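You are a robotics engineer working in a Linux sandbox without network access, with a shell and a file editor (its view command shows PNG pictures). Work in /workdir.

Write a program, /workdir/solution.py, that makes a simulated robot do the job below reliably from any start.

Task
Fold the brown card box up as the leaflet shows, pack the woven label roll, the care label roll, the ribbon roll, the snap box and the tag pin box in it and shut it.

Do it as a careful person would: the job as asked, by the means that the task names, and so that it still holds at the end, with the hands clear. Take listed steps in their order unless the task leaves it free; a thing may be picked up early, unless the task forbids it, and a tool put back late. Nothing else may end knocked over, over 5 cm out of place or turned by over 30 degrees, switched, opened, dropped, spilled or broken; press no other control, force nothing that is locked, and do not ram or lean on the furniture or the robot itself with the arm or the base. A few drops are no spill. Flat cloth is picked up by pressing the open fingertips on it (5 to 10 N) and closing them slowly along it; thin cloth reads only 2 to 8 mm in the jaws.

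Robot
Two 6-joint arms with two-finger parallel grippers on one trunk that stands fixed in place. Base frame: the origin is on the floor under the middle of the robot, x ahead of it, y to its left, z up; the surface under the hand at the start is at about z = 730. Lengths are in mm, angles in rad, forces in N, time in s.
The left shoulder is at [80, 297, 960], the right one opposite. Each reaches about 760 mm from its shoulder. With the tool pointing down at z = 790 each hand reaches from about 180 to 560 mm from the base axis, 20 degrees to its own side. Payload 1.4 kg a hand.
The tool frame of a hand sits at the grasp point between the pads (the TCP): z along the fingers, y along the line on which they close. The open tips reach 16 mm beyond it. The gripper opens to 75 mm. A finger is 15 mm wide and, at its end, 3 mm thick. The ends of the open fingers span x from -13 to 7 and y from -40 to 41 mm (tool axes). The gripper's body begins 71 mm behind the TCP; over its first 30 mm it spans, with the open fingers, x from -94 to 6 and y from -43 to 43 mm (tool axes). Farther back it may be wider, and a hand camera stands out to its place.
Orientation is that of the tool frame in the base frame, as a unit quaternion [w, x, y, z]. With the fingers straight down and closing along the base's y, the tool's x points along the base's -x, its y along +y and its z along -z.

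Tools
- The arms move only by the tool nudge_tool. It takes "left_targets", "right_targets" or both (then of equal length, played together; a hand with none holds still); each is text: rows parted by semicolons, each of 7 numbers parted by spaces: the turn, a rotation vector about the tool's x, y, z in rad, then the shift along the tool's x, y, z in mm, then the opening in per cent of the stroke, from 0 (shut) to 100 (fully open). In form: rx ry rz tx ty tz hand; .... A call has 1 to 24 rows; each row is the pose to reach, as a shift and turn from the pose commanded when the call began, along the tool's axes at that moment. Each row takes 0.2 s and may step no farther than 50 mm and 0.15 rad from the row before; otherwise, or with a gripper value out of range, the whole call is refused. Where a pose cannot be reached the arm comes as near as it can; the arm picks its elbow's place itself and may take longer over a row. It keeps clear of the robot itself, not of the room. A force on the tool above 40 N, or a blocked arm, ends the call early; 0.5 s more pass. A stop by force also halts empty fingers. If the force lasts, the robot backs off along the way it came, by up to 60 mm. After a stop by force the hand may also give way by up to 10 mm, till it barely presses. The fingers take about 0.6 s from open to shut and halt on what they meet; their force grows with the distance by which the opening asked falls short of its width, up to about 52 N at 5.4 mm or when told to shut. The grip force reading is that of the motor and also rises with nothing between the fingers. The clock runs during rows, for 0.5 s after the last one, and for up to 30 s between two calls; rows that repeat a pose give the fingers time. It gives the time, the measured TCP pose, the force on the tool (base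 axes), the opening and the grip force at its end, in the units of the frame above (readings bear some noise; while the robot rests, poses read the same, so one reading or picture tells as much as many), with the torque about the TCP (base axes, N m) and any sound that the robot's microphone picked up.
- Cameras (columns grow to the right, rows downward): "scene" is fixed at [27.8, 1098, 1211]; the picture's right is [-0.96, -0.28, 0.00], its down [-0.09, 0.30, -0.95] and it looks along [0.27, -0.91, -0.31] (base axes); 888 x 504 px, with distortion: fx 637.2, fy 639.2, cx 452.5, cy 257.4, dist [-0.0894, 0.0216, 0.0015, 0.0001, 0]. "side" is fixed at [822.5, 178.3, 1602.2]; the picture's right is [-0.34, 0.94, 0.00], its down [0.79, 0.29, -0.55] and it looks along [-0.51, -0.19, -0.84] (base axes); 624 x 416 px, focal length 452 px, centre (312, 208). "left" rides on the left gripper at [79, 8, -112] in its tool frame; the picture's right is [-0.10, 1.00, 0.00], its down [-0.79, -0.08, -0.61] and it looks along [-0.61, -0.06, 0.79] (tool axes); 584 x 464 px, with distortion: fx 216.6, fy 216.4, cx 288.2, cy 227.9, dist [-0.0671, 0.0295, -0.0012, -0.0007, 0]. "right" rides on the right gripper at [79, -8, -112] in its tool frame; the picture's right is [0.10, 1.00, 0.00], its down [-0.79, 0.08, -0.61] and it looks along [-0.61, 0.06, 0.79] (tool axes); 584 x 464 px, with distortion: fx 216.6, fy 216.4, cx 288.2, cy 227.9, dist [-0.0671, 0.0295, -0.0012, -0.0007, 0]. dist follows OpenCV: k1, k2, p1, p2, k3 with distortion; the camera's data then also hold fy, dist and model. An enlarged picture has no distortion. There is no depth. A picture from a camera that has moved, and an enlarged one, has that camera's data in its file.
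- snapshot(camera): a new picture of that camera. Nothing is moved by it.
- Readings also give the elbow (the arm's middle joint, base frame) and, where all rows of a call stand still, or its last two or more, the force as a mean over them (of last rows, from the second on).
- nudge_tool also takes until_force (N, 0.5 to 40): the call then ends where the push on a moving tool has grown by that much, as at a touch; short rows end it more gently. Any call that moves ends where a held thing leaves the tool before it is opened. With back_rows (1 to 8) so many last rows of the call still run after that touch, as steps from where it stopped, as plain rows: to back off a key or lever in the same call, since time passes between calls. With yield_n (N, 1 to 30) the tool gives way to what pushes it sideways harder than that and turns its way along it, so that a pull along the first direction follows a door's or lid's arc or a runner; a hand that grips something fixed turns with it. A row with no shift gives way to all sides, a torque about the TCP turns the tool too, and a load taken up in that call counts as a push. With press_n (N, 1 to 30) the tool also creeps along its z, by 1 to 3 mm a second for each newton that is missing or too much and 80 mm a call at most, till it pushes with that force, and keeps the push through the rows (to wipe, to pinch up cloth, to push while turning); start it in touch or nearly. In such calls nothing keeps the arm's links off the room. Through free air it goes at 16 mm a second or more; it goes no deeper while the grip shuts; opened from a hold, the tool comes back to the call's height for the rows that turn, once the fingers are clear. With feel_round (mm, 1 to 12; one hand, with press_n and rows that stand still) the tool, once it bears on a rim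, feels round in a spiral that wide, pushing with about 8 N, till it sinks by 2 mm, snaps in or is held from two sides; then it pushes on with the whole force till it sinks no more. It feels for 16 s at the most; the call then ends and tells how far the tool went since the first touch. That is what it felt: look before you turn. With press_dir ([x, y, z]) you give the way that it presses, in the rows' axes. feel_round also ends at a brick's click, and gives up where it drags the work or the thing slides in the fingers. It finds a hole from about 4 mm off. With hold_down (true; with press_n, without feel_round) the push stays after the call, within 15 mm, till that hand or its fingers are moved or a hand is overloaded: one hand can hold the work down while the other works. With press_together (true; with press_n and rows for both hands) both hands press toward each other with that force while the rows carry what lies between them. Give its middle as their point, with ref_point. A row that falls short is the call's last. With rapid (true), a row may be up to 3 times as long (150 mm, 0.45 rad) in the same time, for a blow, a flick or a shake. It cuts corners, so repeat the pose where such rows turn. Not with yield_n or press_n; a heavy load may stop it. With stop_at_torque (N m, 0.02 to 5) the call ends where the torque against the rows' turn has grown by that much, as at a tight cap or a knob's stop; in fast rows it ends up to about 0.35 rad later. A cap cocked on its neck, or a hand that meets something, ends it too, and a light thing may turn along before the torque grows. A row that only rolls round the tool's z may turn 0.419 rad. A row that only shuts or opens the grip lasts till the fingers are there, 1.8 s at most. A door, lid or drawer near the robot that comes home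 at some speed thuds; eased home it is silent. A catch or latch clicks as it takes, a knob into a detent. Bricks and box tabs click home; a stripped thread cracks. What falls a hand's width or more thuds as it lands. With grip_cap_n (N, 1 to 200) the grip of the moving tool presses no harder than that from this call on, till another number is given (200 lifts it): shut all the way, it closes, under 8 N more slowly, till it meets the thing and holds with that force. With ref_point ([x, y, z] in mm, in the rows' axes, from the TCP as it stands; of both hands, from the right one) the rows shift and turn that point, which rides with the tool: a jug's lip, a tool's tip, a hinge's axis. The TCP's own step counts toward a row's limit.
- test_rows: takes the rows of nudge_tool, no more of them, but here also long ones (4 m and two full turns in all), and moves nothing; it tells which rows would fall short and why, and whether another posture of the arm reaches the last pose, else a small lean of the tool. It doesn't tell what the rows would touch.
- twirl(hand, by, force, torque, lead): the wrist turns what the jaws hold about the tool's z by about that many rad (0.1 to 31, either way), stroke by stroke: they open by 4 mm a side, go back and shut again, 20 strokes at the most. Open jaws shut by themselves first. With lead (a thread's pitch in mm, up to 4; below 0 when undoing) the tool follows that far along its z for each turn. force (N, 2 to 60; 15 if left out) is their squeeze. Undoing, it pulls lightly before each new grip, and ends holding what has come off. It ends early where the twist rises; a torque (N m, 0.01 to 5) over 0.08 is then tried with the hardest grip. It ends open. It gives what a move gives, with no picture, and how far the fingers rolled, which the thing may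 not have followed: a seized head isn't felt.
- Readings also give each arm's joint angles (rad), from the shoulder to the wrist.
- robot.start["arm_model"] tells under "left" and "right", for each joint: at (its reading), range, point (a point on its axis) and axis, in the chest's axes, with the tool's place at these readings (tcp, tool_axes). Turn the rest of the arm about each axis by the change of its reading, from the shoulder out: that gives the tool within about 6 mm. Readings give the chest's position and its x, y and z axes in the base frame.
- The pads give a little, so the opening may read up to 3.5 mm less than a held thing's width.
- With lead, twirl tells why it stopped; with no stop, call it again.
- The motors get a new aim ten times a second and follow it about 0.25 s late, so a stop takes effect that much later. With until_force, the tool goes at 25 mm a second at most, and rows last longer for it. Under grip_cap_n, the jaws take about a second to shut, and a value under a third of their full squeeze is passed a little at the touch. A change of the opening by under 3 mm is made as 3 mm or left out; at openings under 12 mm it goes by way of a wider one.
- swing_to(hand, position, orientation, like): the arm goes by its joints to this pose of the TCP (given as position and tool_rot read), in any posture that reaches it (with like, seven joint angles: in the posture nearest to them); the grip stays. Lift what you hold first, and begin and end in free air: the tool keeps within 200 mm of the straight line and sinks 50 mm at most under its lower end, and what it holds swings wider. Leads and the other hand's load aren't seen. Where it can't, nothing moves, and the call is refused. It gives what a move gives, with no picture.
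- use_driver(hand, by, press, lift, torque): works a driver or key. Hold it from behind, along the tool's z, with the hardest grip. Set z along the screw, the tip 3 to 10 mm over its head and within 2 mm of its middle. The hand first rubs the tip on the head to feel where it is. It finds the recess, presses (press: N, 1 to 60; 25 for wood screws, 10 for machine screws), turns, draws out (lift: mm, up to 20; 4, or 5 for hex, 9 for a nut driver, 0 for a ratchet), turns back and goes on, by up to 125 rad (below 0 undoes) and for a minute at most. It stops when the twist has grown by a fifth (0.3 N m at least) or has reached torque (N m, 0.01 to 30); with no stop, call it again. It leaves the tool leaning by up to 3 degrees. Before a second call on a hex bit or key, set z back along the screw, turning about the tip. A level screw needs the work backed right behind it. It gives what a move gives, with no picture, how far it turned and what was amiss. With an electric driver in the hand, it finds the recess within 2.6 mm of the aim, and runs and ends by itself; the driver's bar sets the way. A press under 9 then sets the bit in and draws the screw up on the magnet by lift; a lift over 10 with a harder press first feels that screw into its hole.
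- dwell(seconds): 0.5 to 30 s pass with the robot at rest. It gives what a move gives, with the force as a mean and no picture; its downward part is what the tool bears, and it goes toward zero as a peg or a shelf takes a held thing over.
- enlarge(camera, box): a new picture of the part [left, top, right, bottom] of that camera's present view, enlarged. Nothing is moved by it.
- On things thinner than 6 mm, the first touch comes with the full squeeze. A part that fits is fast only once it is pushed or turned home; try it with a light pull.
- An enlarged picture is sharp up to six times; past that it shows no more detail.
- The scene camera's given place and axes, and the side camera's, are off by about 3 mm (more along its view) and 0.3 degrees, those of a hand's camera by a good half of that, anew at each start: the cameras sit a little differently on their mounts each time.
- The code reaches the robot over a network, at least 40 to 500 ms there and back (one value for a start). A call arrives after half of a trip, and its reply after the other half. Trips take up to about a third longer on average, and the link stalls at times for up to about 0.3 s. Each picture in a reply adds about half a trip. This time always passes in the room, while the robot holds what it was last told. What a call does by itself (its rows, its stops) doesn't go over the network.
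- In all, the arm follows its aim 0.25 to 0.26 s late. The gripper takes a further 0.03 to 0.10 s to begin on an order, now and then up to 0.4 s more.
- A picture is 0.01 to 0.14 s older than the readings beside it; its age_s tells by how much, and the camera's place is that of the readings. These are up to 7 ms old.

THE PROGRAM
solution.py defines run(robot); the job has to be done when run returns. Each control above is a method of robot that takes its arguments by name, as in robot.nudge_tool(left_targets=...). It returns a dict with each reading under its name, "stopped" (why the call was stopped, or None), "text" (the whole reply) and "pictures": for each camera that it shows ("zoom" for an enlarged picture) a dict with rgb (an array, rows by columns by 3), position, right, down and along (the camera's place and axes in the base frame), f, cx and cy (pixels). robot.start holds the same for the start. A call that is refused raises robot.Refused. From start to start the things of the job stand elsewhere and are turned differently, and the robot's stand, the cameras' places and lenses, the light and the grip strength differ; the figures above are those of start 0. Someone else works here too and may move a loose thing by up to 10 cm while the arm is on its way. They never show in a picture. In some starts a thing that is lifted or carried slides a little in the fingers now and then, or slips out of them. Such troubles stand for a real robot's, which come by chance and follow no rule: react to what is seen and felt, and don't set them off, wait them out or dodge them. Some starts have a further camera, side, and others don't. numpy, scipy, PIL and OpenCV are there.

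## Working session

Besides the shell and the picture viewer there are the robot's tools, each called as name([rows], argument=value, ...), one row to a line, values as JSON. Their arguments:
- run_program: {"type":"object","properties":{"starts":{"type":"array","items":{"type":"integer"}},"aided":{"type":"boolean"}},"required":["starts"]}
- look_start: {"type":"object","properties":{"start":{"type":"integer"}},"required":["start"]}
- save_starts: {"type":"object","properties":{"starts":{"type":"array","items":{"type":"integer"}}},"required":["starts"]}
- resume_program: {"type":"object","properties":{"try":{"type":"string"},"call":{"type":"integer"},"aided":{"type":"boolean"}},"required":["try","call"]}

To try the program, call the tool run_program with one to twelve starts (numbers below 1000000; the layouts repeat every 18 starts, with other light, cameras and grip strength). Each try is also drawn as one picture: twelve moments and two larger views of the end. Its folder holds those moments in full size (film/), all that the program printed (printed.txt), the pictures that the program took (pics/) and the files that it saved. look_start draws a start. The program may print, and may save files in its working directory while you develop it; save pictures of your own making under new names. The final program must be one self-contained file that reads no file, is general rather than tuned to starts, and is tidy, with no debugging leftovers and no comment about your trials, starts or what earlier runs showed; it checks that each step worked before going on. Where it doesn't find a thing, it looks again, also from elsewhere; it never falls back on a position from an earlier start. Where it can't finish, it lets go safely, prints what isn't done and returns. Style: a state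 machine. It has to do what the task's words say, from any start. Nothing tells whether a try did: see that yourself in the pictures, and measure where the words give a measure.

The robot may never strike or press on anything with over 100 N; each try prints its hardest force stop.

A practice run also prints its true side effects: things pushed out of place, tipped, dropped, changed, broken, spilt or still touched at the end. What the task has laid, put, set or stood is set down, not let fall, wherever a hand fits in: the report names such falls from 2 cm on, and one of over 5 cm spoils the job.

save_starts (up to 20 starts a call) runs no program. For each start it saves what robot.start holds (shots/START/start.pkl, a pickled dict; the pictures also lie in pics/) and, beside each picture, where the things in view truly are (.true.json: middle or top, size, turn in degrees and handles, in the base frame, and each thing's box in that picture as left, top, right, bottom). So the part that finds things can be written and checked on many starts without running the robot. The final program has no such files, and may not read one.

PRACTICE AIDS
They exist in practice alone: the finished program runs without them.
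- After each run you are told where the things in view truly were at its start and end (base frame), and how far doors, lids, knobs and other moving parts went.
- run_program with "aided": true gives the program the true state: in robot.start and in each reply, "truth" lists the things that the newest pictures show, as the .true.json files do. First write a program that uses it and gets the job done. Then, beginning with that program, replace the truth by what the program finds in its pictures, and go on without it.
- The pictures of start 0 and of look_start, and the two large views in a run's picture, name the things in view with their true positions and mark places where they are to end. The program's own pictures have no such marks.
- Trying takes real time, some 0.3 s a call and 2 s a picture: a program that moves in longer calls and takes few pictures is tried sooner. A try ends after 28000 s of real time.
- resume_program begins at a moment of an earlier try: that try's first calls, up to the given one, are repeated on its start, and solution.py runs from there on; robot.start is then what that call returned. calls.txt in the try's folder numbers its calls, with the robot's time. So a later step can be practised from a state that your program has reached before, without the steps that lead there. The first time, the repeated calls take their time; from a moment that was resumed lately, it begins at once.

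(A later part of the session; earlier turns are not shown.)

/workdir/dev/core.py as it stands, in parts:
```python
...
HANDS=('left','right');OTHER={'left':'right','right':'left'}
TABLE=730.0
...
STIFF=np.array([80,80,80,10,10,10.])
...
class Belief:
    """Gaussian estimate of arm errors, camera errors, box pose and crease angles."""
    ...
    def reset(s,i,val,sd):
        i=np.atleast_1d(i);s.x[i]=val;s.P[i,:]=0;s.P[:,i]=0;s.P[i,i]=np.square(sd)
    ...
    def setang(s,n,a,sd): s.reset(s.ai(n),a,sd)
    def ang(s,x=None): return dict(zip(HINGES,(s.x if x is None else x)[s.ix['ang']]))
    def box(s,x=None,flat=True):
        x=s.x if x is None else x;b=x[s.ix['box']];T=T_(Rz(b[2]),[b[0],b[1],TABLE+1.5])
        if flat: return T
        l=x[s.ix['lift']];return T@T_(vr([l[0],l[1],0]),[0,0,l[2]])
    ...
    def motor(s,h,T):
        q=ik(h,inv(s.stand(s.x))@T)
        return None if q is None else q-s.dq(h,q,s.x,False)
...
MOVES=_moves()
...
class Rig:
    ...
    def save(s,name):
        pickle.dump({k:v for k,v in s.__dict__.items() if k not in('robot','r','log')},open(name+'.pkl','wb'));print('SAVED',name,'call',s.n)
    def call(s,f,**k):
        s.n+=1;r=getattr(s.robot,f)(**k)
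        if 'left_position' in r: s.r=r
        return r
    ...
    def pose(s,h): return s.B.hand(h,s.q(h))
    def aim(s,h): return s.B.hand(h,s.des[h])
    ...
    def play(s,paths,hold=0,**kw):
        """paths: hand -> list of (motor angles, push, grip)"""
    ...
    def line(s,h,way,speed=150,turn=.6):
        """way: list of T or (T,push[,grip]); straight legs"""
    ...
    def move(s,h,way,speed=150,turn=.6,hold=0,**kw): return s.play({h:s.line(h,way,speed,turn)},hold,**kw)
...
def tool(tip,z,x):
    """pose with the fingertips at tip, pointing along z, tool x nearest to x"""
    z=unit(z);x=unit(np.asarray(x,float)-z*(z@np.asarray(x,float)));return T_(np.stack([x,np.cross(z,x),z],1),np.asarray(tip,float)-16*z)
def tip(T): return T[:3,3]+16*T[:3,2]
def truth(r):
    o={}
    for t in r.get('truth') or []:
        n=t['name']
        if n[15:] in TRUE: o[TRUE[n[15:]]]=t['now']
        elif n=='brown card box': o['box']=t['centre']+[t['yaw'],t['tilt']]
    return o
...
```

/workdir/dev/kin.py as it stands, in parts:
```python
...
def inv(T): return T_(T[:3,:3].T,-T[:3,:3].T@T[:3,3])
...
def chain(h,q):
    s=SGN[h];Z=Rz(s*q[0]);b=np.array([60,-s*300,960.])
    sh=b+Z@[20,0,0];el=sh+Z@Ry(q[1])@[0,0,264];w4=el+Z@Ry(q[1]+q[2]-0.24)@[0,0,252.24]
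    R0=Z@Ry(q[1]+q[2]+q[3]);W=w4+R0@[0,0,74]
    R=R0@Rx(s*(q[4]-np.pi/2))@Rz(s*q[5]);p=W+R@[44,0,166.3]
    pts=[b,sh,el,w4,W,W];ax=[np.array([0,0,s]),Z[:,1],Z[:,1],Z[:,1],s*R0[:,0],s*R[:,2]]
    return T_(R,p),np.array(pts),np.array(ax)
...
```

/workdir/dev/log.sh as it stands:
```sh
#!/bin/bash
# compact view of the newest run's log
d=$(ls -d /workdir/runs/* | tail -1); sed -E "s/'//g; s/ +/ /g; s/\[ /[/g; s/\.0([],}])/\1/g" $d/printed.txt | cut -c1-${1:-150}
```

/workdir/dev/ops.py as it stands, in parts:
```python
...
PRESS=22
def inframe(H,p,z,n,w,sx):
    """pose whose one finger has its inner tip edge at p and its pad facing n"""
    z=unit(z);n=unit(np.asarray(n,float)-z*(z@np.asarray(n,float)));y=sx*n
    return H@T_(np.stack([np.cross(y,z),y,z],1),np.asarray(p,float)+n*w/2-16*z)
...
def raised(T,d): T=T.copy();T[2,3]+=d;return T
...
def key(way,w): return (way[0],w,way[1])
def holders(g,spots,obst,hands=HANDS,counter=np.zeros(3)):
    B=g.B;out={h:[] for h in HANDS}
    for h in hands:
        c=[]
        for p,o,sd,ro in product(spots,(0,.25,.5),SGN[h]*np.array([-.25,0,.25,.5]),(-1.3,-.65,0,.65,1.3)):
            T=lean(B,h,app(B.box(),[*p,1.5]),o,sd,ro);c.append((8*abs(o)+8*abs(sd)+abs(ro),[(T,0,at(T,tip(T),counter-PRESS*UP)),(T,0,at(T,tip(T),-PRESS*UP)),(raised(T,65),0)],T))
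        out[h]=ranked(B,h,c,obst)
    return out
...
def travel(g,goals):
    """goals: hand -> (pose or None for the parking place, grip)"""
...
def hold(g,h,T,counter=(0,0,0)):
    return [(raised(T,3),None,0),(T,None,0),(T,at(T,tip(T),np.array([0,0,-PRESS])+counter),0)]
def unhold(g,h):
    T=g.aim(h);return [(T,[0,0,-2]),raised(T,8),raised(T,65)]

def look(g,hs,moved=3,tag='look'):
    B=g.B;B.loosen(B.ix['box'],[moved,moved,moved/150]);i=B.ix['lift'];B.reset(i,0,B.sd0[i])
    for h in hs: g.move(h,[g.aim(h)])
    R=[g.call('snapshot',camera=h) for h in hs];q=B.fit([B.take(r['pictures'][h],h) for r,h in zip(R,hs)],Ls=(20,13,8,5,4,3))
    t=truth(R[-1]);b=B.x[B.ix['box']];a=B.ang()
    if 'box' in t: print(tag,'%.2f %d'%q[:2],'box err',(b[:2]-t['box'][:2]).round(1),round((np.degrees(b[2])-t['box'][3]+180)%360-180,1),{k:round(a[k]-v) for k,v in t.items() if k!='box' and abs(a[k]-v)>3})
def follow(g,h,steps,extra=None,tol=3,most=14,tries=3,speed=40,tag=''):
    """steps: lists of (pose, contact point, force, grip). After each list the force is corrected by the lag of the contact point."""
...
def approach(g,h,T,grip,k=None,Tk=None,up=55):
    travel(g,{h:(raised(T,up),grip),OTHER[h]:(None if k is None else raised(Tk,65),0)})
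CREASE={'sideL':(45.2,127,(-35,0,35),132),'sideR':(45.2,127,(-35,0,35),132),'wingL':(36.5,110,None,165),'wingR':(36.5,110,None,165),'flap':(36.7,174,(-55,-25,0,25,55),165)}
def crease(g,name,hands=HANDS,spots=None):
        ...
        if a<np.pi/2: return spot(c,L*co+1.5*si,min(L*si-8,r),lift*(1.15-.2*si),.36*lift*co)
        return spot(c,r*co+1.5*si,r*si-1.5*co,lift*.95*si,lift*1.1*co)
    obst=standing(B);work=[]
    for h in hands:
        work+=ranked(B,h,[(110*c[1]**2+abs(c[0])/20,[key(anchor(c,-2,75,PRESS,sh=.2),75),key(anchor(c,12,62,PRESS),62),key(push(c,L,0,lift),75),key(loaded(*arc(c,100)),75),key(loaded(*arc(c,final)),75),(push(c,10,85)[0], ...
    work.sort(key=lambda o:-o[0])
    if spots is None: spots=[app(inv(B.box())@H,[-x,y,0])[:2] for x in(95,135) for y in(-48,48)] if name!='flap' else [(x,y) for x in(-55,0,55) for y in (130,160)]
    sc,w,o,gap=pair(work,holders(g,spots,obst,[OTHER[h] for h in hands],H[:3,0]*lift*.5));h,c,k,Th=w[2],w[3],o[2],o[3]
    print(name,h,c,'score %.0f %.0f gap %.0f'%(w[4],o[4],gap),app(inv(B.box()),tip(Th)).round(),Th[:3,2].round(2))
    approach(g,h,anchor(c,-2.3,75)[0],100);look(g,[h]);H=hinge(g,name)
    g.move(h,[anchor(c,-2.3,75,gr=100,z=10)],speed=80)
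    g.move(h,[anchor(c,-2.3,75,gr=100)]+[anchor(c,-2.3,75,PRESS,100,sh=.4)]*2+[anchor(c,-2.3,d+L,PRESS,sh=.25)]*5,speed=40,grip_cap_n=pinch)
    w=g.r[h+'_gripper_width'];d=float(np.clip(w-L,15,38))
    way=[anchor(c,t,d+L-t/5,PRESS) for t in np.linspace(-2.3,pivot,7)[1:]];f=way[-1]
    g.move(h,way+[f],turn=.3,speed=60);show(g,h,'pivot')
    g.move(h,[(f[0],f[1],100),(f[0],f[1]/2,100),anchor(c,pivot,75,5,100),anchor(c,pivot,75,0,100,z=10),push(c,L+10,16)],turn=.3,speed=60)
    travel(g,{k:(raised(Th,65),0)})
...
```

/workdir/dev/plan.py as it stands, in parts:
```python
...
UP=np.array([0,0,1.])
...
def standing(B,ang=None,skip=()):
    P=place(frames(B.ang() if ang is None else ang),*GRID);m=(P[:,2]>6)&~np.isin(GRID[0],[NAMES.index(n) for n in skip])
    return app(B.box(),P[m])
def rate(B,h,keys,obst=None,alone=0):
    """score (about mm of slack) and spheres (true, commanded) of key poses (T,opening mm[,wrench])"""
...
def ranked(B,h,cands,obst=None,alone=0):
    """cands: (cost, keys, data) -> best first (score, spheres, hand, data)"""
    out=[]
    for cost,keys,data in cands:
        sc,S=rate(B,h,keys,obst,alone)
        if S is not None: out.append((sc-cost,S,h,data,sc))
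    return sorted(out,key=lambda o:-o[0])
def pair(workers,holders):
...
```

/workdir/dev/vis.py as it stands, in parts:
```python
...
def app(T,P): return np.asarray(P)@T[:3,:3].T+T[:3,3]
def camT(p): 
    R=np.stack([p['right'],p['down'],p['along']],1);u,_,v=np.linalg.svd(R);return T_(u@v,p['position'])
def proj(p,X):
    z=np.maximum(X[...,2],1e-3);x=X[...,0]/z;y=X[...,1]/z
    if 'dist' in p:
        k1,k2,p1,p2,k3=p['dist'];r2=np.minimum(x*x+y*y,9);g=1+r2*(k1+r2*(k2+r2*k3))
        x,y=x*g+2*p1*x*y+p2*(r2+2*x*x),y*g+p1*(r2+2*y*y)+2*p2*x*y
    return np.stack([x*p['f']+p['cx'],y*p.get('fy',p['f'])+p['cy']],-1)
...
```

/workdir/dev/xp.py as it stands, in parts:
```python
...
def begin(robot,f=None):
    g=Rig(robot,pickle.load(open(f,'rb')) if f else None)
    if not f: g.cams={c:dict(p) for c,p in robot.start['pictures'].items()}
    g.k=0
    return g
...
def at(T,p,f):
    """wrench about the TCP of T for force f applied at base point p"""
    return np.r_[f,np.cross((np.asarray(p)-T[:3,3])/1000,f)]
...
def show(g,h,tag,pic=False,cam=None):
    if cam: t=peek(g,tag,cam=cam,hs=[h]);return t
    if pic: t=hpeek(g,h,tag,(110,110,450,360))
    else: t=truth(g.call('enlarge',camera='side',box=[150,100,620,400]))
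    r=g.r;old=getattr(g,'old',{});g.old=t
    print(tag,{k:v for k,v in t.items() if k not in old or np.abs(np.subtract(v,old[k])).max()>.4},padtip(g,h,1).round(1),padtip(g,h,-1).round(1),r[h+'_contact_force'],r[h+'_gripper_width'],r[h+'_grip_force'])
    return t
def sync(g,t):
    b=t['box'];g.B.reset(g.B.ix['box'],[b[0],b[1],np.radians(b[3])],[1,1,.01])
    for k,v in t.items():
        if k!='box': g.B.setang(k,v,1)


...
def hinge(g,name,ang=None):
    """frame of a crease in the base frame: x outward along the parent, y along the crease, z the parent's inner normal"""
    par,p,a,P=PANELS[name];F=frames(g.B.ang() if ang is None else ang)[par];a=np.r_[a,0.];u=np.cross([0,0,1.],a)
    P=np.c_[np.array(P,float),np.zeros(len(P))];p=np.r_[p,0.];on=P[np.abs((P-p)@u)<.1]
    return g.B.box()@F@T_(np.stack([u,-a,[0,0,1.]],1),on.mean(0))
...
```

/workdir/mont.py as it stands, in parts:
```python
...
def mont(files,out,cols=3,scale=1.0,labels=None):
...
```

```bash
cd /workdir; cat dev/dry.py; cat > dev/scan.py <<'E'
import sys;sys.path.insert(0,'/workdir/dev')
from ops import *
import types,time
st=pickle.load(open('/workdir/shots/4/start.pkl','rb'))
def G(x,y,yaw,ang={}):
    g=types.SimpleNamespace();g.B=Belief(st);g.B.x[g.B.ix['box']]=[x,y,np.radians(yaw)]
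    for k,v in ang.items(): g.B.setang(k,v,1)
    return g
def plancrease(g,name,hands=HANDS,spots=None):
    B=g.B;H=hinge(g,name);L,length,along,final=CREASE[name];lift=2*length/L;d=min(26,68-L);r=L-10
    if along is None: along=[np.sign(H[:3,1]@B.box()[:3,1])*s for s in(-2,13,28)]
    pinch=lift/.7*1.8;shove=pinch*.25
    def anchor(c,t,w,f=0,gr=0,z=1.5,sh=0):
        s,lat,sx=c;t=np.radians(t);z+=6*abs(lat);T=inframe(H,[-d,s,z],[np.sin(t),lat,-np.cos(t)],[1,0,0],w,sx)
        F=H[:3,:3]@[-shove*(gr==0)*(f>0),0,-f]
        return (T,at(T,app(H,[-d+sh*w,s+6*np.sign(lat),0]),F),gr)
    def spot(c,x,z,f=0,fz=0):
        s,lat,sx=c;return inframe(H,[x,s,z+6*abs(lat)],[-.12,lat,-1],[-1,0,0],75,-sx),app(H,[x,s,z]),H[:3,:3]@[-f,0,fz],100
    def loaded(T,p,f,gr): return (T,at(T,p,f),gr)
    push=lambda *a:loaded(*spot(*a))
    def arc(c,a):
        a=np.radians(a);co,si=np.cos(a),np.sin(a)
        if a<np.pi/2: return spot(c,L*co+1.5*si,min(L*si-8,r),lift*(1.15-.2*si),.36*lift*co)
        return spot(c,r*co+1.5*si,r*si-1.5*co,lift*.95*si,lift*1.1*co)
    obst=standing(B);work=[];first=[]
    for h in hands:
        first+=ranked(B,h,[(0,[key(anchor(c,-2,75,PRESS,sh=.2),75),key(anchor(c,12,62,PRESS),62)],c) for c in product(along,(0,),(1,-1))],obst)
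        work+=ranked(B,h,[(60*c[1]**2+abs(c[0])/20,[key(push(c,L,0,lift),75),key(loaded(*arc(c,100)),75),key(loaded(*arc(c,final)),75),(push(c,10,85)[0],75)],c) for c in product(along,(-.3,0,.3),(1,-1))],obst)
    work.sort(key=lambda o:-o[0]);f=max([o[0] for o in first]+[-99])
    spots=[app(inv(B.box())@H,[-x,y,0])[:2] for x in(95,135) for y in(-48,48)] if name!='flap' else [(x,y) for x in(-55,0,55) for y in (130,160)]
    if f<0 or not work: return '    %3.0f    '%f
    try: sc,w,o,gap=pair(work,holders(g,spots,obst,HANDS,H[:3,0]*lift*.5))
    except Short: return '    %3.0f  - '%f
    return '%s%3.0f%3.0f%3.0f '%(w[2][0],f,sc,gap)
if __name__=='__main__':
  for name in sys.argv[1:]:
    print(name)
    for yaw in (160,180,200):
      for y in (-50,10,70):
        print(yaw,'%3d'%y,*[plancrease(G(x,y,yaw),name) for x in ((290,320,350,380) if name[-1]=='L' else (360,390,420,460,500))],flush=True)
E
time (python3 dev/scan.py sideL wingL > /tmp/a.txt & python3 dev/scan.py sideR wingR > /tmp/b.txt; wait); paste /tmp/a.txt /tmp/b.txt
```

```text
"""dry run: python3 dev/dry.py START  (kinematics only, no physics, no fits)"""
import sys,os,json,glob,runpy,pickle
sys.path.insert(0,'/workdir/dev')
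import core
from core import *
class Fake:
    class Refused(Exception): pass
    def __init__(s,n):
        s.start=pickle.load(open(f'/workdir/shots/{n}/start.pkl','rb'))
        s.start['truth']=sum([json.load(open(f))['things'] for f in glob.glob(f'/workdir/shots/{n}/pics/*.true.json')],[])
        s.T={h:readT(s.start,h) for h in HANDS};s.g={h:75 for h in HANDS};s.t=0
    def rep(s):
        r={'stopped':None,'text':'t: 0','t':s.t,'truth':s.start['truth'],'pictures':{}}
        for h in HANDS:
            q=ik(h,s.T[h]);q=np.zeros(6) if q is None else q
            r.update({h+'_position':s.T[h][:3,3].tolist(),h+'_tool_rot':quat(s.T[h][:3,:3]),h+'_joint angles':np.insert(q,2,0).tolist(),h+'_contact_force':[0,0,0],h+'_ft_torque':[0,0,0],h+'_grip_force':0,h+'_gripper_width':s.g[h]})
        return r
    def nudge_tool(s,**k):
        for h in HANDS:
            if h+'_targets' in k:
                R=[np.array(x.split(),float) for x in k[h+'_targets'].split(';')];assert len(R)<=24
                s.T[h]=s.T[h]@expT(R[-1][:6]);s.g[h]=R[-1][6]*.75 or max(3,s.g[h]-8)
        return s.rep()
    def dwell(s,**k): return s.rep()
    def test_rows(s,**k): return {'text':''}
    def snapshot(s,camera): return {'pictures':{camera:dict(s.start['pictures'][camera])},'truth':s.start['truth']}
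    def enlarge(s,camera,box): return {'pictures':{'zoom':dict(s.start['pictures'][camera])},'truth':s.start['truth']}
core.Belief.fit=lambda s,*a,**k:(1,100,s.x)
_cmd=core.Rig.command
core.Rig.command=lambda s,h,q,push,most=0:fk(h,q)
import xp
def _sync(g,t): pass
xp.sync=_sync
core.Rig.settle=lambda s,*a,**k:0
os.makedirs('/tmp/dry',exist_ok=True);os.chdir('/tmp/dry')
import io,contextlib
f=Fake(int(sys.argv[1]));o=io.StringIO()
_init=core.Rig.__init__
def init(s,robot,state=None):
    _init(s,robot,state)
    if state: f.T=dict(s.cmd);s.r=f.rep()
core.Rig.__init__=init
try:
    with contextlib.redirect_stdout(o): runpy.run_path('/workdir/solution.py')['run'](f)
    print('\n'.join(l for l in o.getvalue().split('\n') if 'score' in l or 'route' in l));print('dry ok')
except Exception:
    import traceback;print(o.getvalue()[-300:]);print(''.join(traceback.format_exc().splitlines(True)[-14:]))
sideL	sideR
160 -50 r 25 17 33  r 25 22 31  r 25 24 32  r 25 27 36 	160 -50 l 25 20 33  l 25 32 27  l 25 32 27  l 25 28 31  l 25 29 37 
160  10 r 25 19 26  l 25 22 39  l 25 29 36  r 17 26 25 	160  10 l 25 30 41  l 25 32 26  l 25 30 37  l 25 34 34  l 25 33 38 
160  70 r 25 17 22  l 25 25 32  l 25 33 28  r 25 28 30 	160  70 l 25 35 38  l 25 34 39  l 25 34 47  l 25 34 47  l 25 34 46 
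180 -50 l 25 12 28  l 25 16 29  r 25 20 31  r 22 23 22 	180 -50 r  9 15 35  l 25 28 27  l 25 28 28  l 25 27 38  l 25 26 34 
180  10 r 25 10 32  r 25 13 25  r 24 21 26       -2    	180  10 l  9 15 28  r 25 29 27  l 25 28 33  l 25 28 33  l 25 26 37 
180  70 r 25 13 29  l 25 16 26  l 25 21 50  l 25 24 56 	180  70 r  9 14 43  r 25 28 26  l 25 28 33  r 25 27 37  r 25 26 33 
200 -50 l 25 22 18  r 25 26 30  r 25 33 39  l 23 28 29 	200 -50 r 23 32 40  r 25 34 33  r 25 34 35  r 25 35 29  r 25 34 41 
200  10 l 25 17 33  r 25 22 37  l 25 25 33  l 25 26 25 	200  10 r 25 23 37  r 25 32 27  r 25 32 27  r 25 32 32  r 25 33 30 
200  70 l 25 16 32  l 25 22 31  l 25 24 32  l 25 27 34 	200  70 r 25 20 34  r 25 32 27  r 25 32 26  r 25 30 29  r 25 28 33 
wingL	wingR
160 -50 r 25-22 25  r 25  6 21  r 25 23 23  r 25 27 39 	160 -50     -30     l  0-12 22  l 25  6 22  r 25 11 20  r 25-47  9 
160  10 r 25-18 29  r 25 11 20  r 25 11 20  r 25 17 19 	160  10     -30     l  0-10 28  l 25 19 27  l 25 26 22  r 25 16 19 
160  70 r 25-15 17  r 25  9 21  r 25 12 21  r 25 18 23 	160  70     -30     l  0-11 28  l 25 19 28  l 25 26 22  l 25 26 22 
180 -50 r 25 12 20  r 25 25 23  r 25 32 26  r 25 34 32 	180 -50 r 16 28 40  r 25 24 27  r 25 19 28  r 25  9 25       25  - 
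180  10 r 25 14 24  r 25 24 23  r 25 29 23  r 25 34 38 	180  10 r 16 27 32  r 25 27 32  r 25 27 31  r 25 23 31  r 25  7 16 
180  70 r 25 13 19  r 25 22 21  r 25 27 44  r 25 29 56 	180  70 r 16 26 30  r 25 27 31  r 25 27 31  r 25 23 30  r 25 16 39 
200 -50 r 25 28 30  r 25 33 29  r 25 32 31  r 25 12 26 	200 -50 r 25 29 36  r 25 26 28  r 25 19 25       25  -       25  - 
200  10 r 25 31 22  r 25 34 35  r 25 29 33  r 14  1 22 	200  10 r 25 33 47  r 25 32 37  r 25 28 32  r 25 21 39  r 25  4 17 
200  70 r 25 31 23  r 25 35 31  r 21 19 37      -99    	200  70 r 25 35 30  r 25 33 47  r 25 33 47  r 25 29 41  r 25 20 32 
real	1m1.951s
user	2m0.532s
sys	0m0.389s
```

```bash
cd /workdir; cat > dev/top.py <<'E'
import sys;sys.path.insert(0,'/workdir/dev')
from vis import *
import pickle
def top(p,T,z=730,x=(100,800),y=(-560,560),s=2.5):
    X,Y=np.meshgrid(np.arange(x[1],x[0],-s),np.arange(y[1],y[0],-s),indexing='ij')
    C=app(inv(T),np.stack([X,Y,np.full_like(X,z)],-1));u=proj(p,C).astype(np.float32);u[(C[...,2]<10)|(np.hypot(C[...,0],C[...,1])>2.2*C[...,2])]=-9
    return cv2.remap(p['rgb'],u[...,0],u[...,1],cv2.INTER_LINEAR)
if __name__=='__main__':
    sys.path.insert(0,'/workdir');from mont import mont
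    ims=[];L=[]
    for n in sys.argv[2:]:
        st=pickle.load(open(f'/workdir/shots/{n}/start.pkl','rb'))
        for c in sys.argv[1].split(','):
            p=st['pictures'][c];im=top(p,camT(p))[...,::-1].copy()
            for x in (200,300,400): cv2.line(im,(0,int((800-x)/2.5)),(12,int((800-x)/2.5)),(0,0,255),1)
            ims.append(im);L.append(n+c)
    mont(ims,'/workdir/v/a.png',3,1,L)
E
python3 dev/top.py scene,left,right 15 12 13
```

```text
(no output)
```

View /workdir/v/a.png

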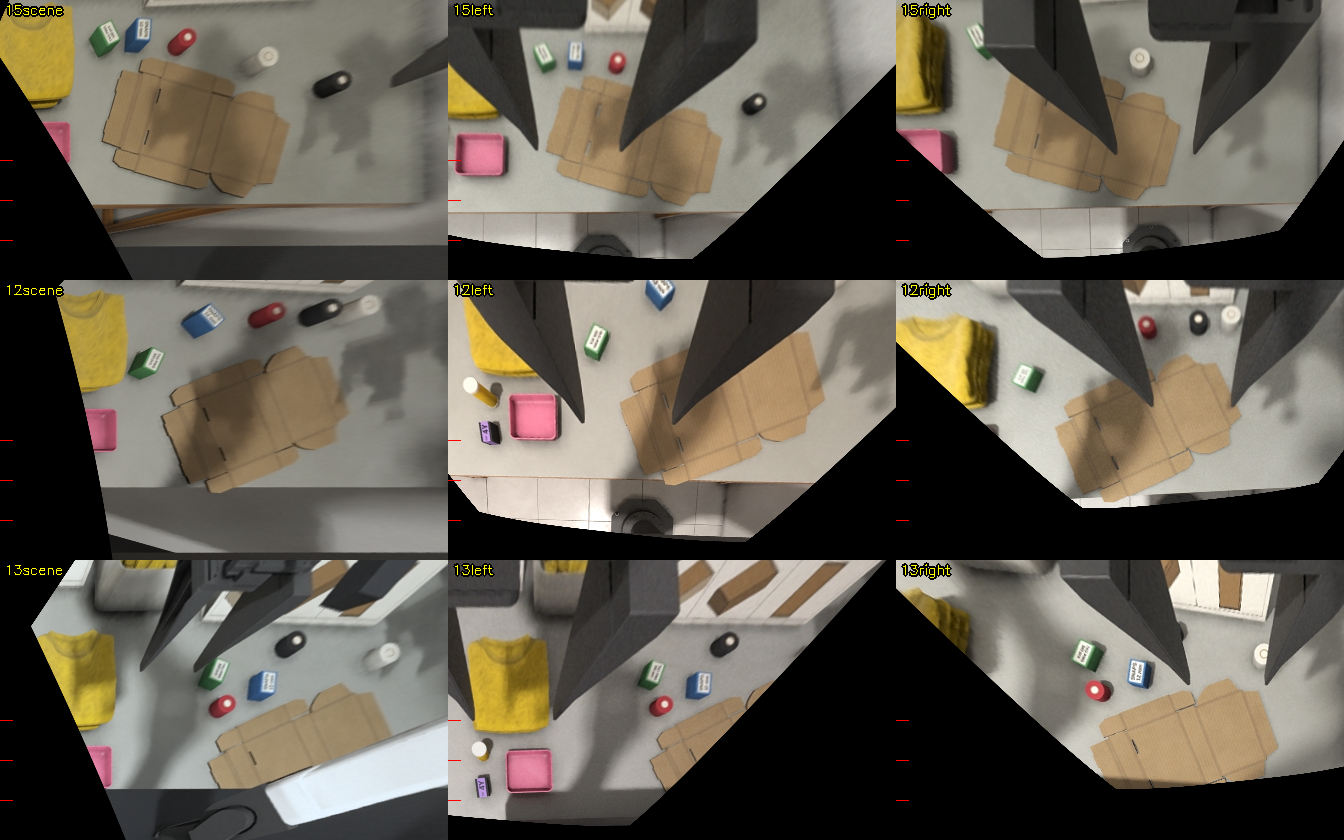

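```bash
cd /workdir
cat > dev/ops2.py <<'E'
from ops import *
def tr(g):
    return truth(g.call('enlarge',camera='side',box=[150,100,620,400]))
def sense(g,tag=''):
    t=tr(g);sync(g,t);print(tag,'=>',{k:(round(v) if k!='box' else [round(a) for a in v]) for k,v in t.items() if k=='box' or abs(v)>1.5});return t
def wrap(a): return (a+np.pi)%(2*np.pi)-np.pi
def boxat(b): return T_(Rz(b[2]),[b[0],b[1],TABLE+1.5])
def drag(g,goal,edge=250,F=9,mu=.45):
    B=g.B;b0=B.x[B.ix['box']].copy();delta=np.r_[np.subtract(goal[:2],b0[:2]),wrap(goal[2]-b0[2])];obst=standing(B);w=60
    def grab(c,b,z=1.5):
        p,roll,lat=c;return boxat(b)@tool([*p,z+6*abs(lat)],[lat*np.cos(roll),lat*np.sin(roll),-1],[np.cos(roll),np.sin(roll),0])
    spots=[(x,y) for x in(-45,0,45) for y in((-20,30,80,150) if B.ang()['back']<3 else(-10,20))]
    for part in(1,.7,.45,.25):
        b1=b0+part*delta;work=[]
        for h in HANDS:
            c=[(np.hypot(p[0],p[1]-40)/15+40*lat**2,[(grab((p,r,lat),b0),w),(grab((p,r,lat),b1),w),(grab((p,r,lat),b0,60),w)],(p,r,lat)) for p in spots for r in np.arange(12)*np.pi/6 for lat in(0,-.3) if min(app(boxat(b),[*p,0])[0] for b in(b0,b1))>edge+35]
            work+=ranked(B,h,c)
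        work=[o for o in sorted(work,key=lambda o:-o[0]) if o[4]>8 and rate(B,o[2],[(grab(o[3],b0),w)],obst)[0]>5]
        if work: break
    h,c=work[0][2:4];print('drag',h,c,part,'score %.0f'%work[0][4])
    travel(g,{h:(grab(c,b0,60),w/.75),OTHER[h]:(None,0)});look(g,[h]);b0=B.x[B.ix['box']].copy();delta=np.r_[b1[:2]-b0[:2],wrap(b1[2]-b0[2])];b1=b0+delta
    T=grab(c,b0);g.move(h,[grab(c,b0,10),T,(T,at(T,tip(T),-F*UP))],speed=80,hold=1)
    n=int(max(2,np.hypot(*delta[:2])/15,abs(delta[2])/.08));Ts=[grab(c,b0+delta*(i+1)/n) for i in range(n)];T1=Ts[-1]
    run=tip(T1)-tip(T);f=mu*F*run/max(np.linalg.norm(run),25)
    g.move(h,[(T,at(T,tip(T),f-F*UP)) for T in Ts],hold=1)
    for i in range(4):
        e=(tip(T1)-tip(g.pose(h)))*[1,1,0];show(g,h,'e%s f%s'%(e.round(),f.round(1)))
        if np.linalg.norm(e)<8: break
        q=g.q(h);_,P,A=chain(h,q);J=np.cross(A,tip(T1)-P).T;C=(J/STIFF@J.T/1000)[:2,:2]
        f=f+np.r_[.8*np.linalg.solve(C,e[:2]),0];f*=min(1,9/np.linalg.norm(f));g.move(h,[(T1,at(T1,tip(T1),f-F*UP))],hold=1)
    T=g.pose(h);T[2,3]=T1[2,3];g.des[h]=B.motor(h,T);g.move(h,[(T,at(T,tip(T),-F*UP))]*2+[T,raised(T,10),raised(T,60)],speed=80)
    B.reset(B.ix['box'],b1,[6,6,.05])
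def stations(name,H,B):
    along=CREASE[name][2]
    return [np.sign(H[:3,1]@B.box()[:3,1])*s for s in(0,13,26)] if along is None else along
def prise(g,name,hands=HANDS,pivot=None):
    B=g.B;H=hinge(g,name);L,length=CREASE[name][:2];lift=2*length/L;d=min(26,68-L)
    pinch=min(20,lift/.7*1.8);shove=min(4,pinch*.25);pivot=pivot or(8 if name=='flap' else 11)
    def anchor(c,t,w,f=0,gr=0,z=1.5,sh=0):
        s,lat,sx=c;t=np.radians(t);z+=6*abs(lat);T=inframe(H,[-d,s,z],[np.sin(t),lat,-np.cos(t)],[1,0,0],w,sx)
        F=H[:3,:3]@[-shove*(gr==0)*(f>0),0,-f]
        return (T,at(T,app(H,[-d+sh*w,s+6*np.sign(lat),0]),F),gr)
    obst=standing(B);work=[]
    for h in hands:
        work+=ranked(B,h,[(200*c[1]**2+abs(c[0])/20,[key(anchor(c,-2,75,PRESS,sh=.2),75),key(anchor(c,12,62,PRESS),62),(anchor(c,-2,75,z=55)[0],75)],c) for c in product(stations(name,H,B),(-.3,-.15,0,.15,.3),(1,-1))],obst)
    w=max(work,key=lambda o:o[0]);h,c=w[2:4];print('prise',name,h,c,'score %.0f'%w[4])
    approach(g,h,anchor(c,-2.3,75)[0],100);look(g,[h]);H=hinge(g,name)
    g.move(h,[anchor(c,-2.3,75,gr=100,z=10)],speed=80,hold=1)
    g.move(h,[anchor(c,-2.3,75,gr=100),anchor(c,-2.3,75,6,100,sh=.4)],speed=40,hold=1)
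    g.move(h,[anchor(c,-2.3,75,PRESS,100,sh=.4)]*2,speed=40)
    g.move(h,[anchor(c,-2.3,d+L,PRESS,sh=.25)]*5,speed=40,grip_cap_n=pinch)
    w=g.r[h+'_gripper_width'];d=float(np.clip(w-L,15,38))
    way=[anchor(c,t,w-t/4,PRESS) for t in np.linspace(-2.3,pivot,5)[1:]];f=way[-1]
    g.move(h,way+[f]*3,turn=.3,speed=60);w1=g.r[h+'_gripper_width'];show(g,h,'pivot w%.1f'%w)
    g.move(h,[(f[0],f[1],100),(f[0],f[1]/2,100),anchor(c,pivot,75,5,100),anchor(c,pivot,75,0,100,z=10),anchor(c,0,75,0,100,z=60)],turn=.4,speed=90)
    return w1>w-12
def bend(g,name,hands=HANDS,spots=None,edge=250):
    B=g.B;H=hinge(g,name);L,length,_,final=CREASE[name];lift=2*length/L;r=L-10
    def spot(c,x,z,f=0,fz=0):
        s,lat,sx=c;return inframe(H,[x,s,z+6*abs(lat)],[-.12,lat,-1],[-1,0,0],75,-sx),app(H,[x,s,z]),H[:3,:3]@[-f,0,fz],100
    def loaded(T,p,f,gr): return (T,at(T,p,f),gr)
    push=lambda *a:loaded(*spot(*a))
    def arc(c,a):
        a=np.radians(a);co,si=np.cos(a),np.sin(a)
        if a<np.pi/2: return spot(c,L*co+1.5*si,min(L*si-8,r),lift*(1.15-.2*si),.36*lift*co)
        return spot(c,r*co+1.5*si,r*si-1.5*co,lift*.95*si,lift*1.1*co)
    obst=standing(B,skip=[n for n in NAMES if NAMES.index(n) in MOVES[name]]);work=[]
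    for h in hands:
        work+=ranked(B,h,[(80*c[1]**2+abs(c[0])/20,[key(push(c,L,0,lift),75),key(loaded(*arc(c,100)),75),key(loaded(*arc(c,final)),75),(push(c,10,85)[0],75)],c) for c in product(stations(name,H,B),(-.3,-.15,0,.15,.3),(1,-1))],obst)
    work.sort(key=lambda o:-o[0])
    if spots is None: spots=[app(inv(B.box())@H,[-x,y,0])[:2] for x in(95,135) for y in(-48,48)] if name!='flap' else [(x,y) for x in(-55,0,55) for y in (130,160)]
    spots=[p for p in spots if app(B.box(),[*p,0])[0]>edge+15]
    sc,w,o,gap=pair(work,holders(g,spots,obst,[OTHER[h] for h in hands],H[:3,0]*lift*.5));h,c,k,Th=w[2],w[3],o[2],o[3]
    print('bend',name,h,c,'score %.0f %.0f gap %.0f'%(w[4],o[4],gap),app(inv(B.box()),tip(Th)).round(),Th[:3,2].round(2))
    approach(g,h,push(c,L+8,0)[0],100,k,Th,up=60);look(g,[h]);H=hinge(g,name)
    g.play({h:g.line(h,[push(c,L+8,8),push(c,L+8,0,0,-1)],speed=70),k:g.line(k,hold(g,k,Th),speed=80)},hold=1)
    way=[push(c,L,0,lift*1.1)]+[loaded(*arc(c,a)) for a in range(15,76,5)]
    g.play({h:g.line(h,way,speed=30),k:g.line(k,[hold(g,k,Th,H[:3,0]*lift*.5)[-1]])});show(g,h,'pushed')
    marks=[75,95,115,final] if final<140 else [75,95,120,145,final]
    follow(g,h,[[arc(c,a) for a in np.linspace(a0,a1,4)[1:]] for a0,a1 in zip(marks,marks[1:])])
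    if final>140: g.move(h,[push(c,-r,5,0,-2.2*lift)],hold=4)
    else: g.move(h,[(g.aim(h),g.push[h])],hold=4)
    show(g,h,'held')
    g.move(h,[push(c,-r*.6,r),push(c,0,L+8),push(c,10,L+14),push(c,10,85)],speed=80);g.move(k,unhold(g,k))
    B.setang(name,.6*(final-12),6)
def fold(g,name,want,edge=250):
    for i in range(3):
        a=sense(g,name).get(name,0)
        if a>want: return True
        if a<4 and not prise(g,name): continue
        if a<4: sense(g,'prised')
        bend(g,name,edge=edge)
    return sense(g,name).get(name,0)>want
def bring(g,goal,edge=250):
    goal=np.r_[goal[:2],np.radians(goal[2])]
    for i in range(4):
        sense(g,'bring');b=g.B.x[g.B.ix['box']]
        if np.hypot(*(b-goal)[:2])<15 and abs(wrap(b[2]-goal[2]))<.1: return
        drag(g,goal,edge)
E
sed -i "s/'sideL':(45.2,127,(-35,0,35),132),'sideR':(45.2,127,(-35,0,35),132)/'sideL':(45.2,127,(-35,0,35),128),'sideR':(45.2,127,(-35,0,35),128)/" dev/ops.py
cat > solution.py <<'E'
import sys;sys.path.insert(0,'/workdir/dev')
from ops2 import *
def run(robot):
    g=begin(robot,'/workdir/runs/011_start4/s0.pkl')
    bring(g,(415,15,188));fold(g,'sideR',55);g.save('a')
    bring(g,(360,15,188));fold(g,'sideL',55);g.save('sides')
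E
time python3 dev/dry.py 4
```

```text
drag left ((0, 30), np.float64(0.5235987755982988), 0) 1 score 25
prise sideR left (0, 0, -1) score 25
bend sideR right (35, 0, 1) score 25 25 gap 23 [-39. -48.   2.] [-0.  -0.5 -0.9]
prise sideR left (0, 0, -1) score 25
bend sideR right (35, 0, 1) score 25 25 gap 23 [-39. -48.   2.] [-0.  -0.5 -0.9]
prise sideR left (0, 0, -1) score 25
bend sideR right (35, 0, 1) score 25 25 gap 23 [-39. -48.   2.] [-0.  -0.5 -0.9]
drag left ((0, 30), np.float64(0.5235987755982988), 0) 1 score 25
prise sideL left (35, 0, 1) score 21
bend sideL left (35, -0.3, 1) score 25 25 gap 20 [-2. 48.  2.] [ 0.2  0.5 -0.9]
prise sideL left (35, 0, 1) score 21
bend sideL left (35, -0.3, 1) score 25 25 gap 20 [-2. 48.  2.] [ 0.2  0.5 -0.9]
prise sideL left (35, 0, 1) score 21
bend sideL left (35, -0.3, 1) score 25 25 gap 20 [-2. 48.  2.] [ 0.2  0.5 -0.9]
dry ok
real	0m8.199s
user	0m8.136s
sys	0m0.111s
```

resume_program(try="011_start4", call=15, aided=true)

```text
start 4: the program ran to its end; ended at 213 s after 142 calls; force stops 0; side effects: none; picture: runs/034_start4/film.png
truly, at the start (base frame, mm): brown card box middle [379.0, 28.0, 731.0], turned 177.0 degrees; woven label roll middle [491.0, -284.0, 739.0], turned 12.0 degrees; brown card box inside top [379.0, 26.0, 733.0], turned 177.0 degrees; care label roll middle [602.0, -163.0, 740.0], turned -83.0 degrees; ribbon roll middle [576.0, 24.0, 738.0], turned -171.0 degrees; snap box middle [693.0, 242.0, 740.0], turned 122.0 degrees; tag pin box middle [600.0, 123.0, 740.0], turned -125.0 degrees; brown card box wall top middle [384.0, 143.0, 731.0], turned to -0.0 degrees (shut 90.0, open 0.0); brown card box inner wall middle [386.0, 168.0, 731.0], turned to 0.0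 degrees (shut 90.0, open 0.0); brown card box front wall middle [383.0, 117.0, 731.0], turned to -0.0 degrees (shut 90.0, open 0.0); brown card box right front ear middle [264.0, 125.0, 731.0], turned to -0.0 degrees (shut 90.0, open 0.0); brown card box left front ear middle [502.0, 114.0, 731.0], turned to -0.0 degrees (shut 90.0, open 0.0); brown card box right side middle [260.0, 33.0, 731.0], turned to 0.0 degrees (shut 90.0, open 0.0); brown card box left side middle [498.0, 22.0, 731.0], turned to 0.0 degrees (shut 90.0, open 0.0); brown card box back wall middle [375.0, -62.0, 731.0], turned to -0.0 degrees (shut 90.0, open 0.0); brown card box right back ear middle [256.0, -56.0, 731.0], turned to 0.0 degrees (shut 90.0, open 0.0)
truly, at the end (base frame, mm): brown card box middle [368.0, 14.0, 731.0], turned -178.0 degrees; woven label roll middle [491.0, -284.0, 739.0], turned 12.0 degrees; brown card box inside top [368.0, 12.0, 733.0], turned -178.0 degrees; care label roll middle [602.0, -163.0, 740.0], turned -83.0 degrees; ribbon roll middle [583.0, 23.0, 738.0], turned -173.0 degrees; snap box middle [693.0, 242.0, 740.0], turned 122.0 degrees; tag pin box middle [600.0, 123.0, 740.0], turned -125.0 degrees; brown card box back wall middle [371.0, -75.0, 732.0], turned to 0.1 degrees (shut 90.0, open 0.0); brown card box left side middle [470.0, 18.0, 753.0], turned to 74.8 degrees (shut 90.0, open 0.0); brown card box left front ear middle [467.0, 109.0, 753.0], turned to 0.3 degrees (shut 90.0, open 0.0); brown card box left back ear middle [473.0, -71.0, 753.0], turned to 0.2 degrees (shut 90.0, open 0.0); brown card box right back ear middle [269.0, -78.0, 753.0], turned to -0.5 degrees (shut 90.0, open 0.0); brown card box right side middle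 [266.0, 11.0, 754.0], turned to 77.8 degrees (shut 90.0, open 0.0); brown card box front wall middle [365.0, 103.0, 732.0], turned to 0.1 degrees (shut 90.0, open 0.0); brown card box lid middle [374.0, -159.0, 732.0], turned to -0.1 degrees (shut 90.0, open 0.0); brown card box wall top middle [364.0, 129.0, 732.0], turned to -0.0 degrees (shut 90.0, open 0.0)
truly, parts that move: brown card box wall top turns from 90 (shut) to 0 (open) degrees: -0 at the start, -0 to -0 on the way, -0 at the end; brown card box inner wall turns from 90 (shut) to 0 (open) degrees: 0 at the start, 0 to 0 on the way, -0 at the end; brown card box front wall turns from 90 (shut) to 0 (open) degrees: -0 at the start, -0 to 0.2 on the way, 0.1 at the end; brown card box right front ear turns from 90 (shut) to 0 (open) degrees: -0 at the start, -0.5 to -0 on the way, -0.5 at the end; brown card box left front ear turns from 90 (shut) to 0 (open) degrees: -0 at the start, -0 to 0.5 on the way, 0.3 at the end; brown card box right side turns from 90 (shut) to 0 (open) degrees: 0 at the start, 0 to 134.4 on the way, 77.8 at the end; brown card box left side turns from 90 (shut) to 0 (open) degrees: 0 at the start, 0 to 129.9 on the way, 74.8 at the end; brown card box back wall turns from 90 (shut) to 0 (open) degrees: -0 at the start, -0 to 0.2 on the way, 0.1 at the end
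5] [74.4  4.5  3. ] [6.8, -0.3, 7.9] 60.0 0.1
bring => {'box': [373, 16, 731, -178, 0], 'sideR': 78}
drag left ((0, 30), np.float64(0.0), 0) 1 score 25
look 1.00 118 box err [-0.3 -0.6] -0.6 {}
e[-7. -2. -0.] f[-1.5 -0.   0. ] {'box': [373.0, 16.0, 731.0, -178.0, 0]} [-0.8 58.   3.1] [ 4.6 -1.7  3.2] [4.9, -1.2, 8.4] 60.0 0.1
bring => {'box': [373, 16, 731, -178, 0], 'sideR': 78}
drag left ((0, 30), np.float64(0.0), 0) 1 score 25
look 0.98 118 box err [0.3 0.7] -0.2 {}
e[-7. -2. -0.] f[-1.6 -0.2  0. ] {} [ 0.3 59.2  3.1] [ 5.2 -0.6  3.1] [6.9, -0.8, 8.5] 60.0 0.0
bring => {'box': [373, 16, 731, -178, 0], 'sideR': 78}
drag left ((0, 30), np.float64(0.0), 0) 1 score 25
look 0.96 118 box err [-0.3 -0.2] -0.3 {}
e[-10.  -1.  -0.] f[-1.5 -0.1  0. ] {} [-3.7 59.5  3.2] [ 2.2 -0.2  3. ] [6.2, -1.0, 8.5] 60.0 0.2
e[-9. -1. -0.] f[-2.6 -0.4  0. ] {} [-3.1 59.6  3.2] [ 3.1 -0.1  3. ] [5.2, 1.0, 8.1] 60.0 0.0
e[-6. -0. -0.] f[-3.7 -0.7  0. ] {'box': [368.0, 14.0, 731.0, -178.0, 0]} [ 0.3 60.1  3.2] [6.4 0.4 3.2] [5.7, 0.6, 8.5] 60.0 0.5
sideL => {'box': [367, 13, 731, -178, 0], 'sideR': 78}
prise sideL left (35, -0.15, 1) score 25
look 0.99 130 box err [0.7 0.6] -0.2 {}
pivot w66.0 {'sideL': 19.8, 'earFL': 0.5, 'inner': -0.0} [-69.6 -37.2   0. ] [-133.2  -36.7   11.1] [5.2, -0.5, 22.7] 64.5 12.2
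prised => {'box': [368, 14, 731, -178, 0], 'sideL': 4, 'sideR': 78}
bend sideL left (35, -0.3, 1) score 25 25 gap 19 [-2. 48.  2.] [ 0.2  0.5 -0.9]
look 0.99 149 box err [ 0.9 -0.4] -0.4 {}
pushed {'sideL': 76.0, 'earBR': -0.5, 'lid': -0.0} [-29.7 -37.6  50.3] [-104.   -36.3   40.6] [8.3, 0.1, 0.8] 75.0 0.7
0.0 e[10. -1. -3.] F[-4.  -0.3 -2.2] {'sideL': 103.0} [-11.1 -38.2  50.4] [-85.3 -36.2  39.8] [5.2, -0.3, 1.3] 75.0 0.0
0.1 e[10. -1. -2.] F[-2.6 -0.5 -3.8] {'sideL': 103.9} [-10.7 -38.   50.2] [-84.9 -36.2  39.4] [4.6, 1.0, 1.3] 75.0 0.0
1.0 e[-2. -0.  4.] F[-2.7 -0.3 -4.3] {'sideL': 108.2} [-10.3 -37.4  38.1] [-84.8 -35.1  29.9] [5.7, -0.5, 3.3] 75.0 0.0
2.0 e[-2. -0.  4.] F[-2.7 -0.1 -4. ] {'sideL': 123.6, 'inner': -0.0} [ -3.9 -37.4  34.7] [-78.5 -35.2  26.6] [6.4, -1.6, 2.9] 75.0 0.0
2.1 e[ 0. -1.  5.] F[-3.2  0.1 -2.2] {'sideL': 129.9} [ -1.4 -37.7  33.3] [-76.  -35.5  25.2] [7.4, -1.1, 0.5] 75.0 0.6
2.2 e[-0. -1.  5.] F[-3.6  0.4 -0.5] {} [ -1.5 -37.7  33.5] [-76.1 -35.5  25.4] [7.7, -0.9, -1.3] 75.0 0.2
held {} [ -1.4 -37.7  33.6] [-76.  -35.5  25.5] [7.1, -1.2, -0.5] 75.0 0.3
sideL => {'box': [368, 14, 731, -178, 0], 'sideL': 75, 'sideR': 78}
SAVED sides call 157
```

```bash
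cd /workdir; dev/log.sh 140 | head -50 | cut -c1-140
```

```text
bring => {box: [379, 28, 731, 177, 0]}
drag left ((0, 30), np.float64(0.5235987755982988), 0) 1 score 25
look 0.98 134 box err [-0.2 -0.7] 0.4 {}
e[2. 0. -0.] f[3.9 -1.1 0. ] {box: [414, 17, 731, 178, 0], back: 0, sideL: 0.3, front: 0.1, sideR: 0.4, earBL: 0.3, earBR: 0.4, lid: -0, top
bring => {box: [414, 17, 731, 178, 0]}
drag left ((0, 30), np.float64(0.5235987755982988), 0) 1 score 25
look 0.97 124 box err [-0.8 -1.1] -0.2 {}
e[8. -3. -0.] f[1.2 -0.1 0. ] {box: [415, 17, 731, 178, 0], earFR: -0} [-17. 51.2 2. ] [19.6 4.5 3.4] [-2.2, -0.5, 10.6] 59.4 0.0
e[8. -2. -0.] f[2. -0.3 0. ] {box: [416, 16, 731, 178, 0]} [-18.1 51.5 2.3] [19.2 5.3 3.6] [-1.7, -0.3, 7.8] 59.4 0.1
e[3. -0. -0.] f[2.7 -0.4 0. ] {box: [420, 15, 731, 179, 0]} [-23.4 53. 2.1] [14.3 7.1 2.4] [-2.4, -1.5, 7.3] 59.4 0.1
bring => {box: [421, 15, 731, 179, 0]}
drag left ((0, 30), np.float64(0.5235987755982988), 0) 1 score 25
look 0.96 121 box err [-0.2 0.5] -0.3 {}
e[1. -2. -0.] f[-0.1 -0. 0. ] {box: [421, 15, 731, 179, 0]} [-16.4 51.7 2.3] [20.5 5.2 2.9] [1.3, -1.9, 9.1] 59.4 0.1
bring => {box: [421, 15, 731, 179, 0]}
drag left ((0, 30), np.float64(0.5235987755982988), 0) 1 score 25
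look 0.98 123 box err [-1.2 -1. ] -0.6 {}
e[-3. -4. -0.] f[0. 0.2 0. ] {inner: -0} [-21.4 48.1 2.4] [15.2 1. 2.7] [2, -1.2, 9.3] 59.7 0.1
sideR => {box: [421, 15, 731, 179, 0]}
prise sideR left (0, 0, -1) score 25
look 1.01 117 box err [0.4 -0.5] -0.6 {}
pivot w66.6 {box: [419, 15, 731, 179, 0], sideR: 20.5, earFR: -0, wingR: 0.1} [139.3 -1.4 13.8] [75.1 -1.3 1.2] [-5.7, 1.2, 22.1] 65.4 14.7
prised => {box: [419, 15, 731, 179, 0], sideR: 5}
bend sideR left (-35, 0.15, -1) score 25 25 gap 26 [-39. 48. 2.] [-0.1 0.5 -0.9]
look 1.00 119 box err [1.3 1. ] -0.2 {}
pushed {sideR: 76.4, earBL: 0.3, sideL: 0.3} [107.2 -35.9 42.2] [32.6 -37.1 50.4] [-7.1, 2.3, 2.3] 75.0 0.3
0.0 e[-7. 0. -5.] F[4.7 -0.6 -2.6] {sideR: 102.4, inner: -0} [87.6 -35. 41.4] [13.3 -36.5 51.3] [-5.8, 2.2, 3.1] 75.0 0.0
0.1 e[-10. 0. -5.] F[3.8 -1. -4.3] {sideR: 106.4} [85.2 -35. 40.7] [11. -36.3 51.1] [-5.2, 2.3, 3.1] 75.0 0.0
1.0 e[-6. 1. 2.] F[2.5 -1. -5.1] {sideR: 124.8, earBR: 0.4} [76.8 -34.2 31.5] [2.4 -35.8 41.2] [-4.4, 3.4, 3.7] 75.0 0.1
2.0 e[-3. 1. 2.] F[1.5 -0.8 -5.3] {sideR: 134.3, earBR: -0.3} [72.8 -33.9 27.8] [-1.6 -35.1 37.1] [-4.1, 2.3, 4.8] 75.0 0.1
2.1 e[-3. 1. 2.] F[1. -0.6 -4.3] {} [72.8 -33.8 27.7] [-1.6 -34.9 36.8] [-4.8, 2.8, 4.1] 75.0 0.0
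2.2 e[-3. 1. 2.] F[0.6 -0.5 -3.3] {} [72.9 -33.8 27.7] [-1.5 -34.9 36.7] [-4.5, 2.3, 3.8] 75.0 0.1
held {} [73. -33.9 27.7] [-1.5 -34.7 36.5] [-3.8, 3.5, 2.8] 75.0 0.1
sideR => {box: [419, 15, 731, 179, 0], sideR: 78}
SAVED a call 86
bring => {box: [419, 15, 731, 179, 0], sideR: 78}
drag left ((0, 30), np.float64(0.5235987755982988), 0) 1 score 25
look 0.97 128 box err [0.5 0.8] -0.2 {}
e[1. -4. -0.] f[-4. -0. 0.] {box: [374, 16, 731, -178, 0], sideR: 77.8, lid: -0.1} [37.5 51.9 2.5] [74.4 4.5 3. ] [6.8, -0.3, 7.9] 60.0 0.1
bring => {box: [373, 16, 731, -178, 0], sideR: 78}
drag left ((0, 30), np.float64(0.0), 0) 1 score 25
look 1.00 118 box err [-0.3 -0.6] -0.6 {}
e[-7. -2. -0.] f[-1.5 -0. 0. ] {box: [373, 16, 731, -178, 0]} [-0.8 58. 3.1] [4.6 -1.7 3.2] [4.9, -1.2, 8.4] 60.0 0.1
bring => {box: [373, 16, 731, -178, 0], sideR: 78}
drag left ((0, 30), np.float64(0.0), 0) 1 score 25
look 0.98 118 box err [0.3 0.7] -0.2 {}
e[-7. -2. -0.] f[-1.6 -0.2 0. ] {} [0.3 59.2 3.1] [5.2 -0.6 3.1] [6.9, -0.8, 8.5] 60.0 0.0
bring => {box: [373, 16, 731, -178, 0], sideR: 78}
drag left ((0, 30), np.float64(0.0), 0) 1 score 25
look 0.96 118 box err [-0.3 -0.2] -0.3 {}
```

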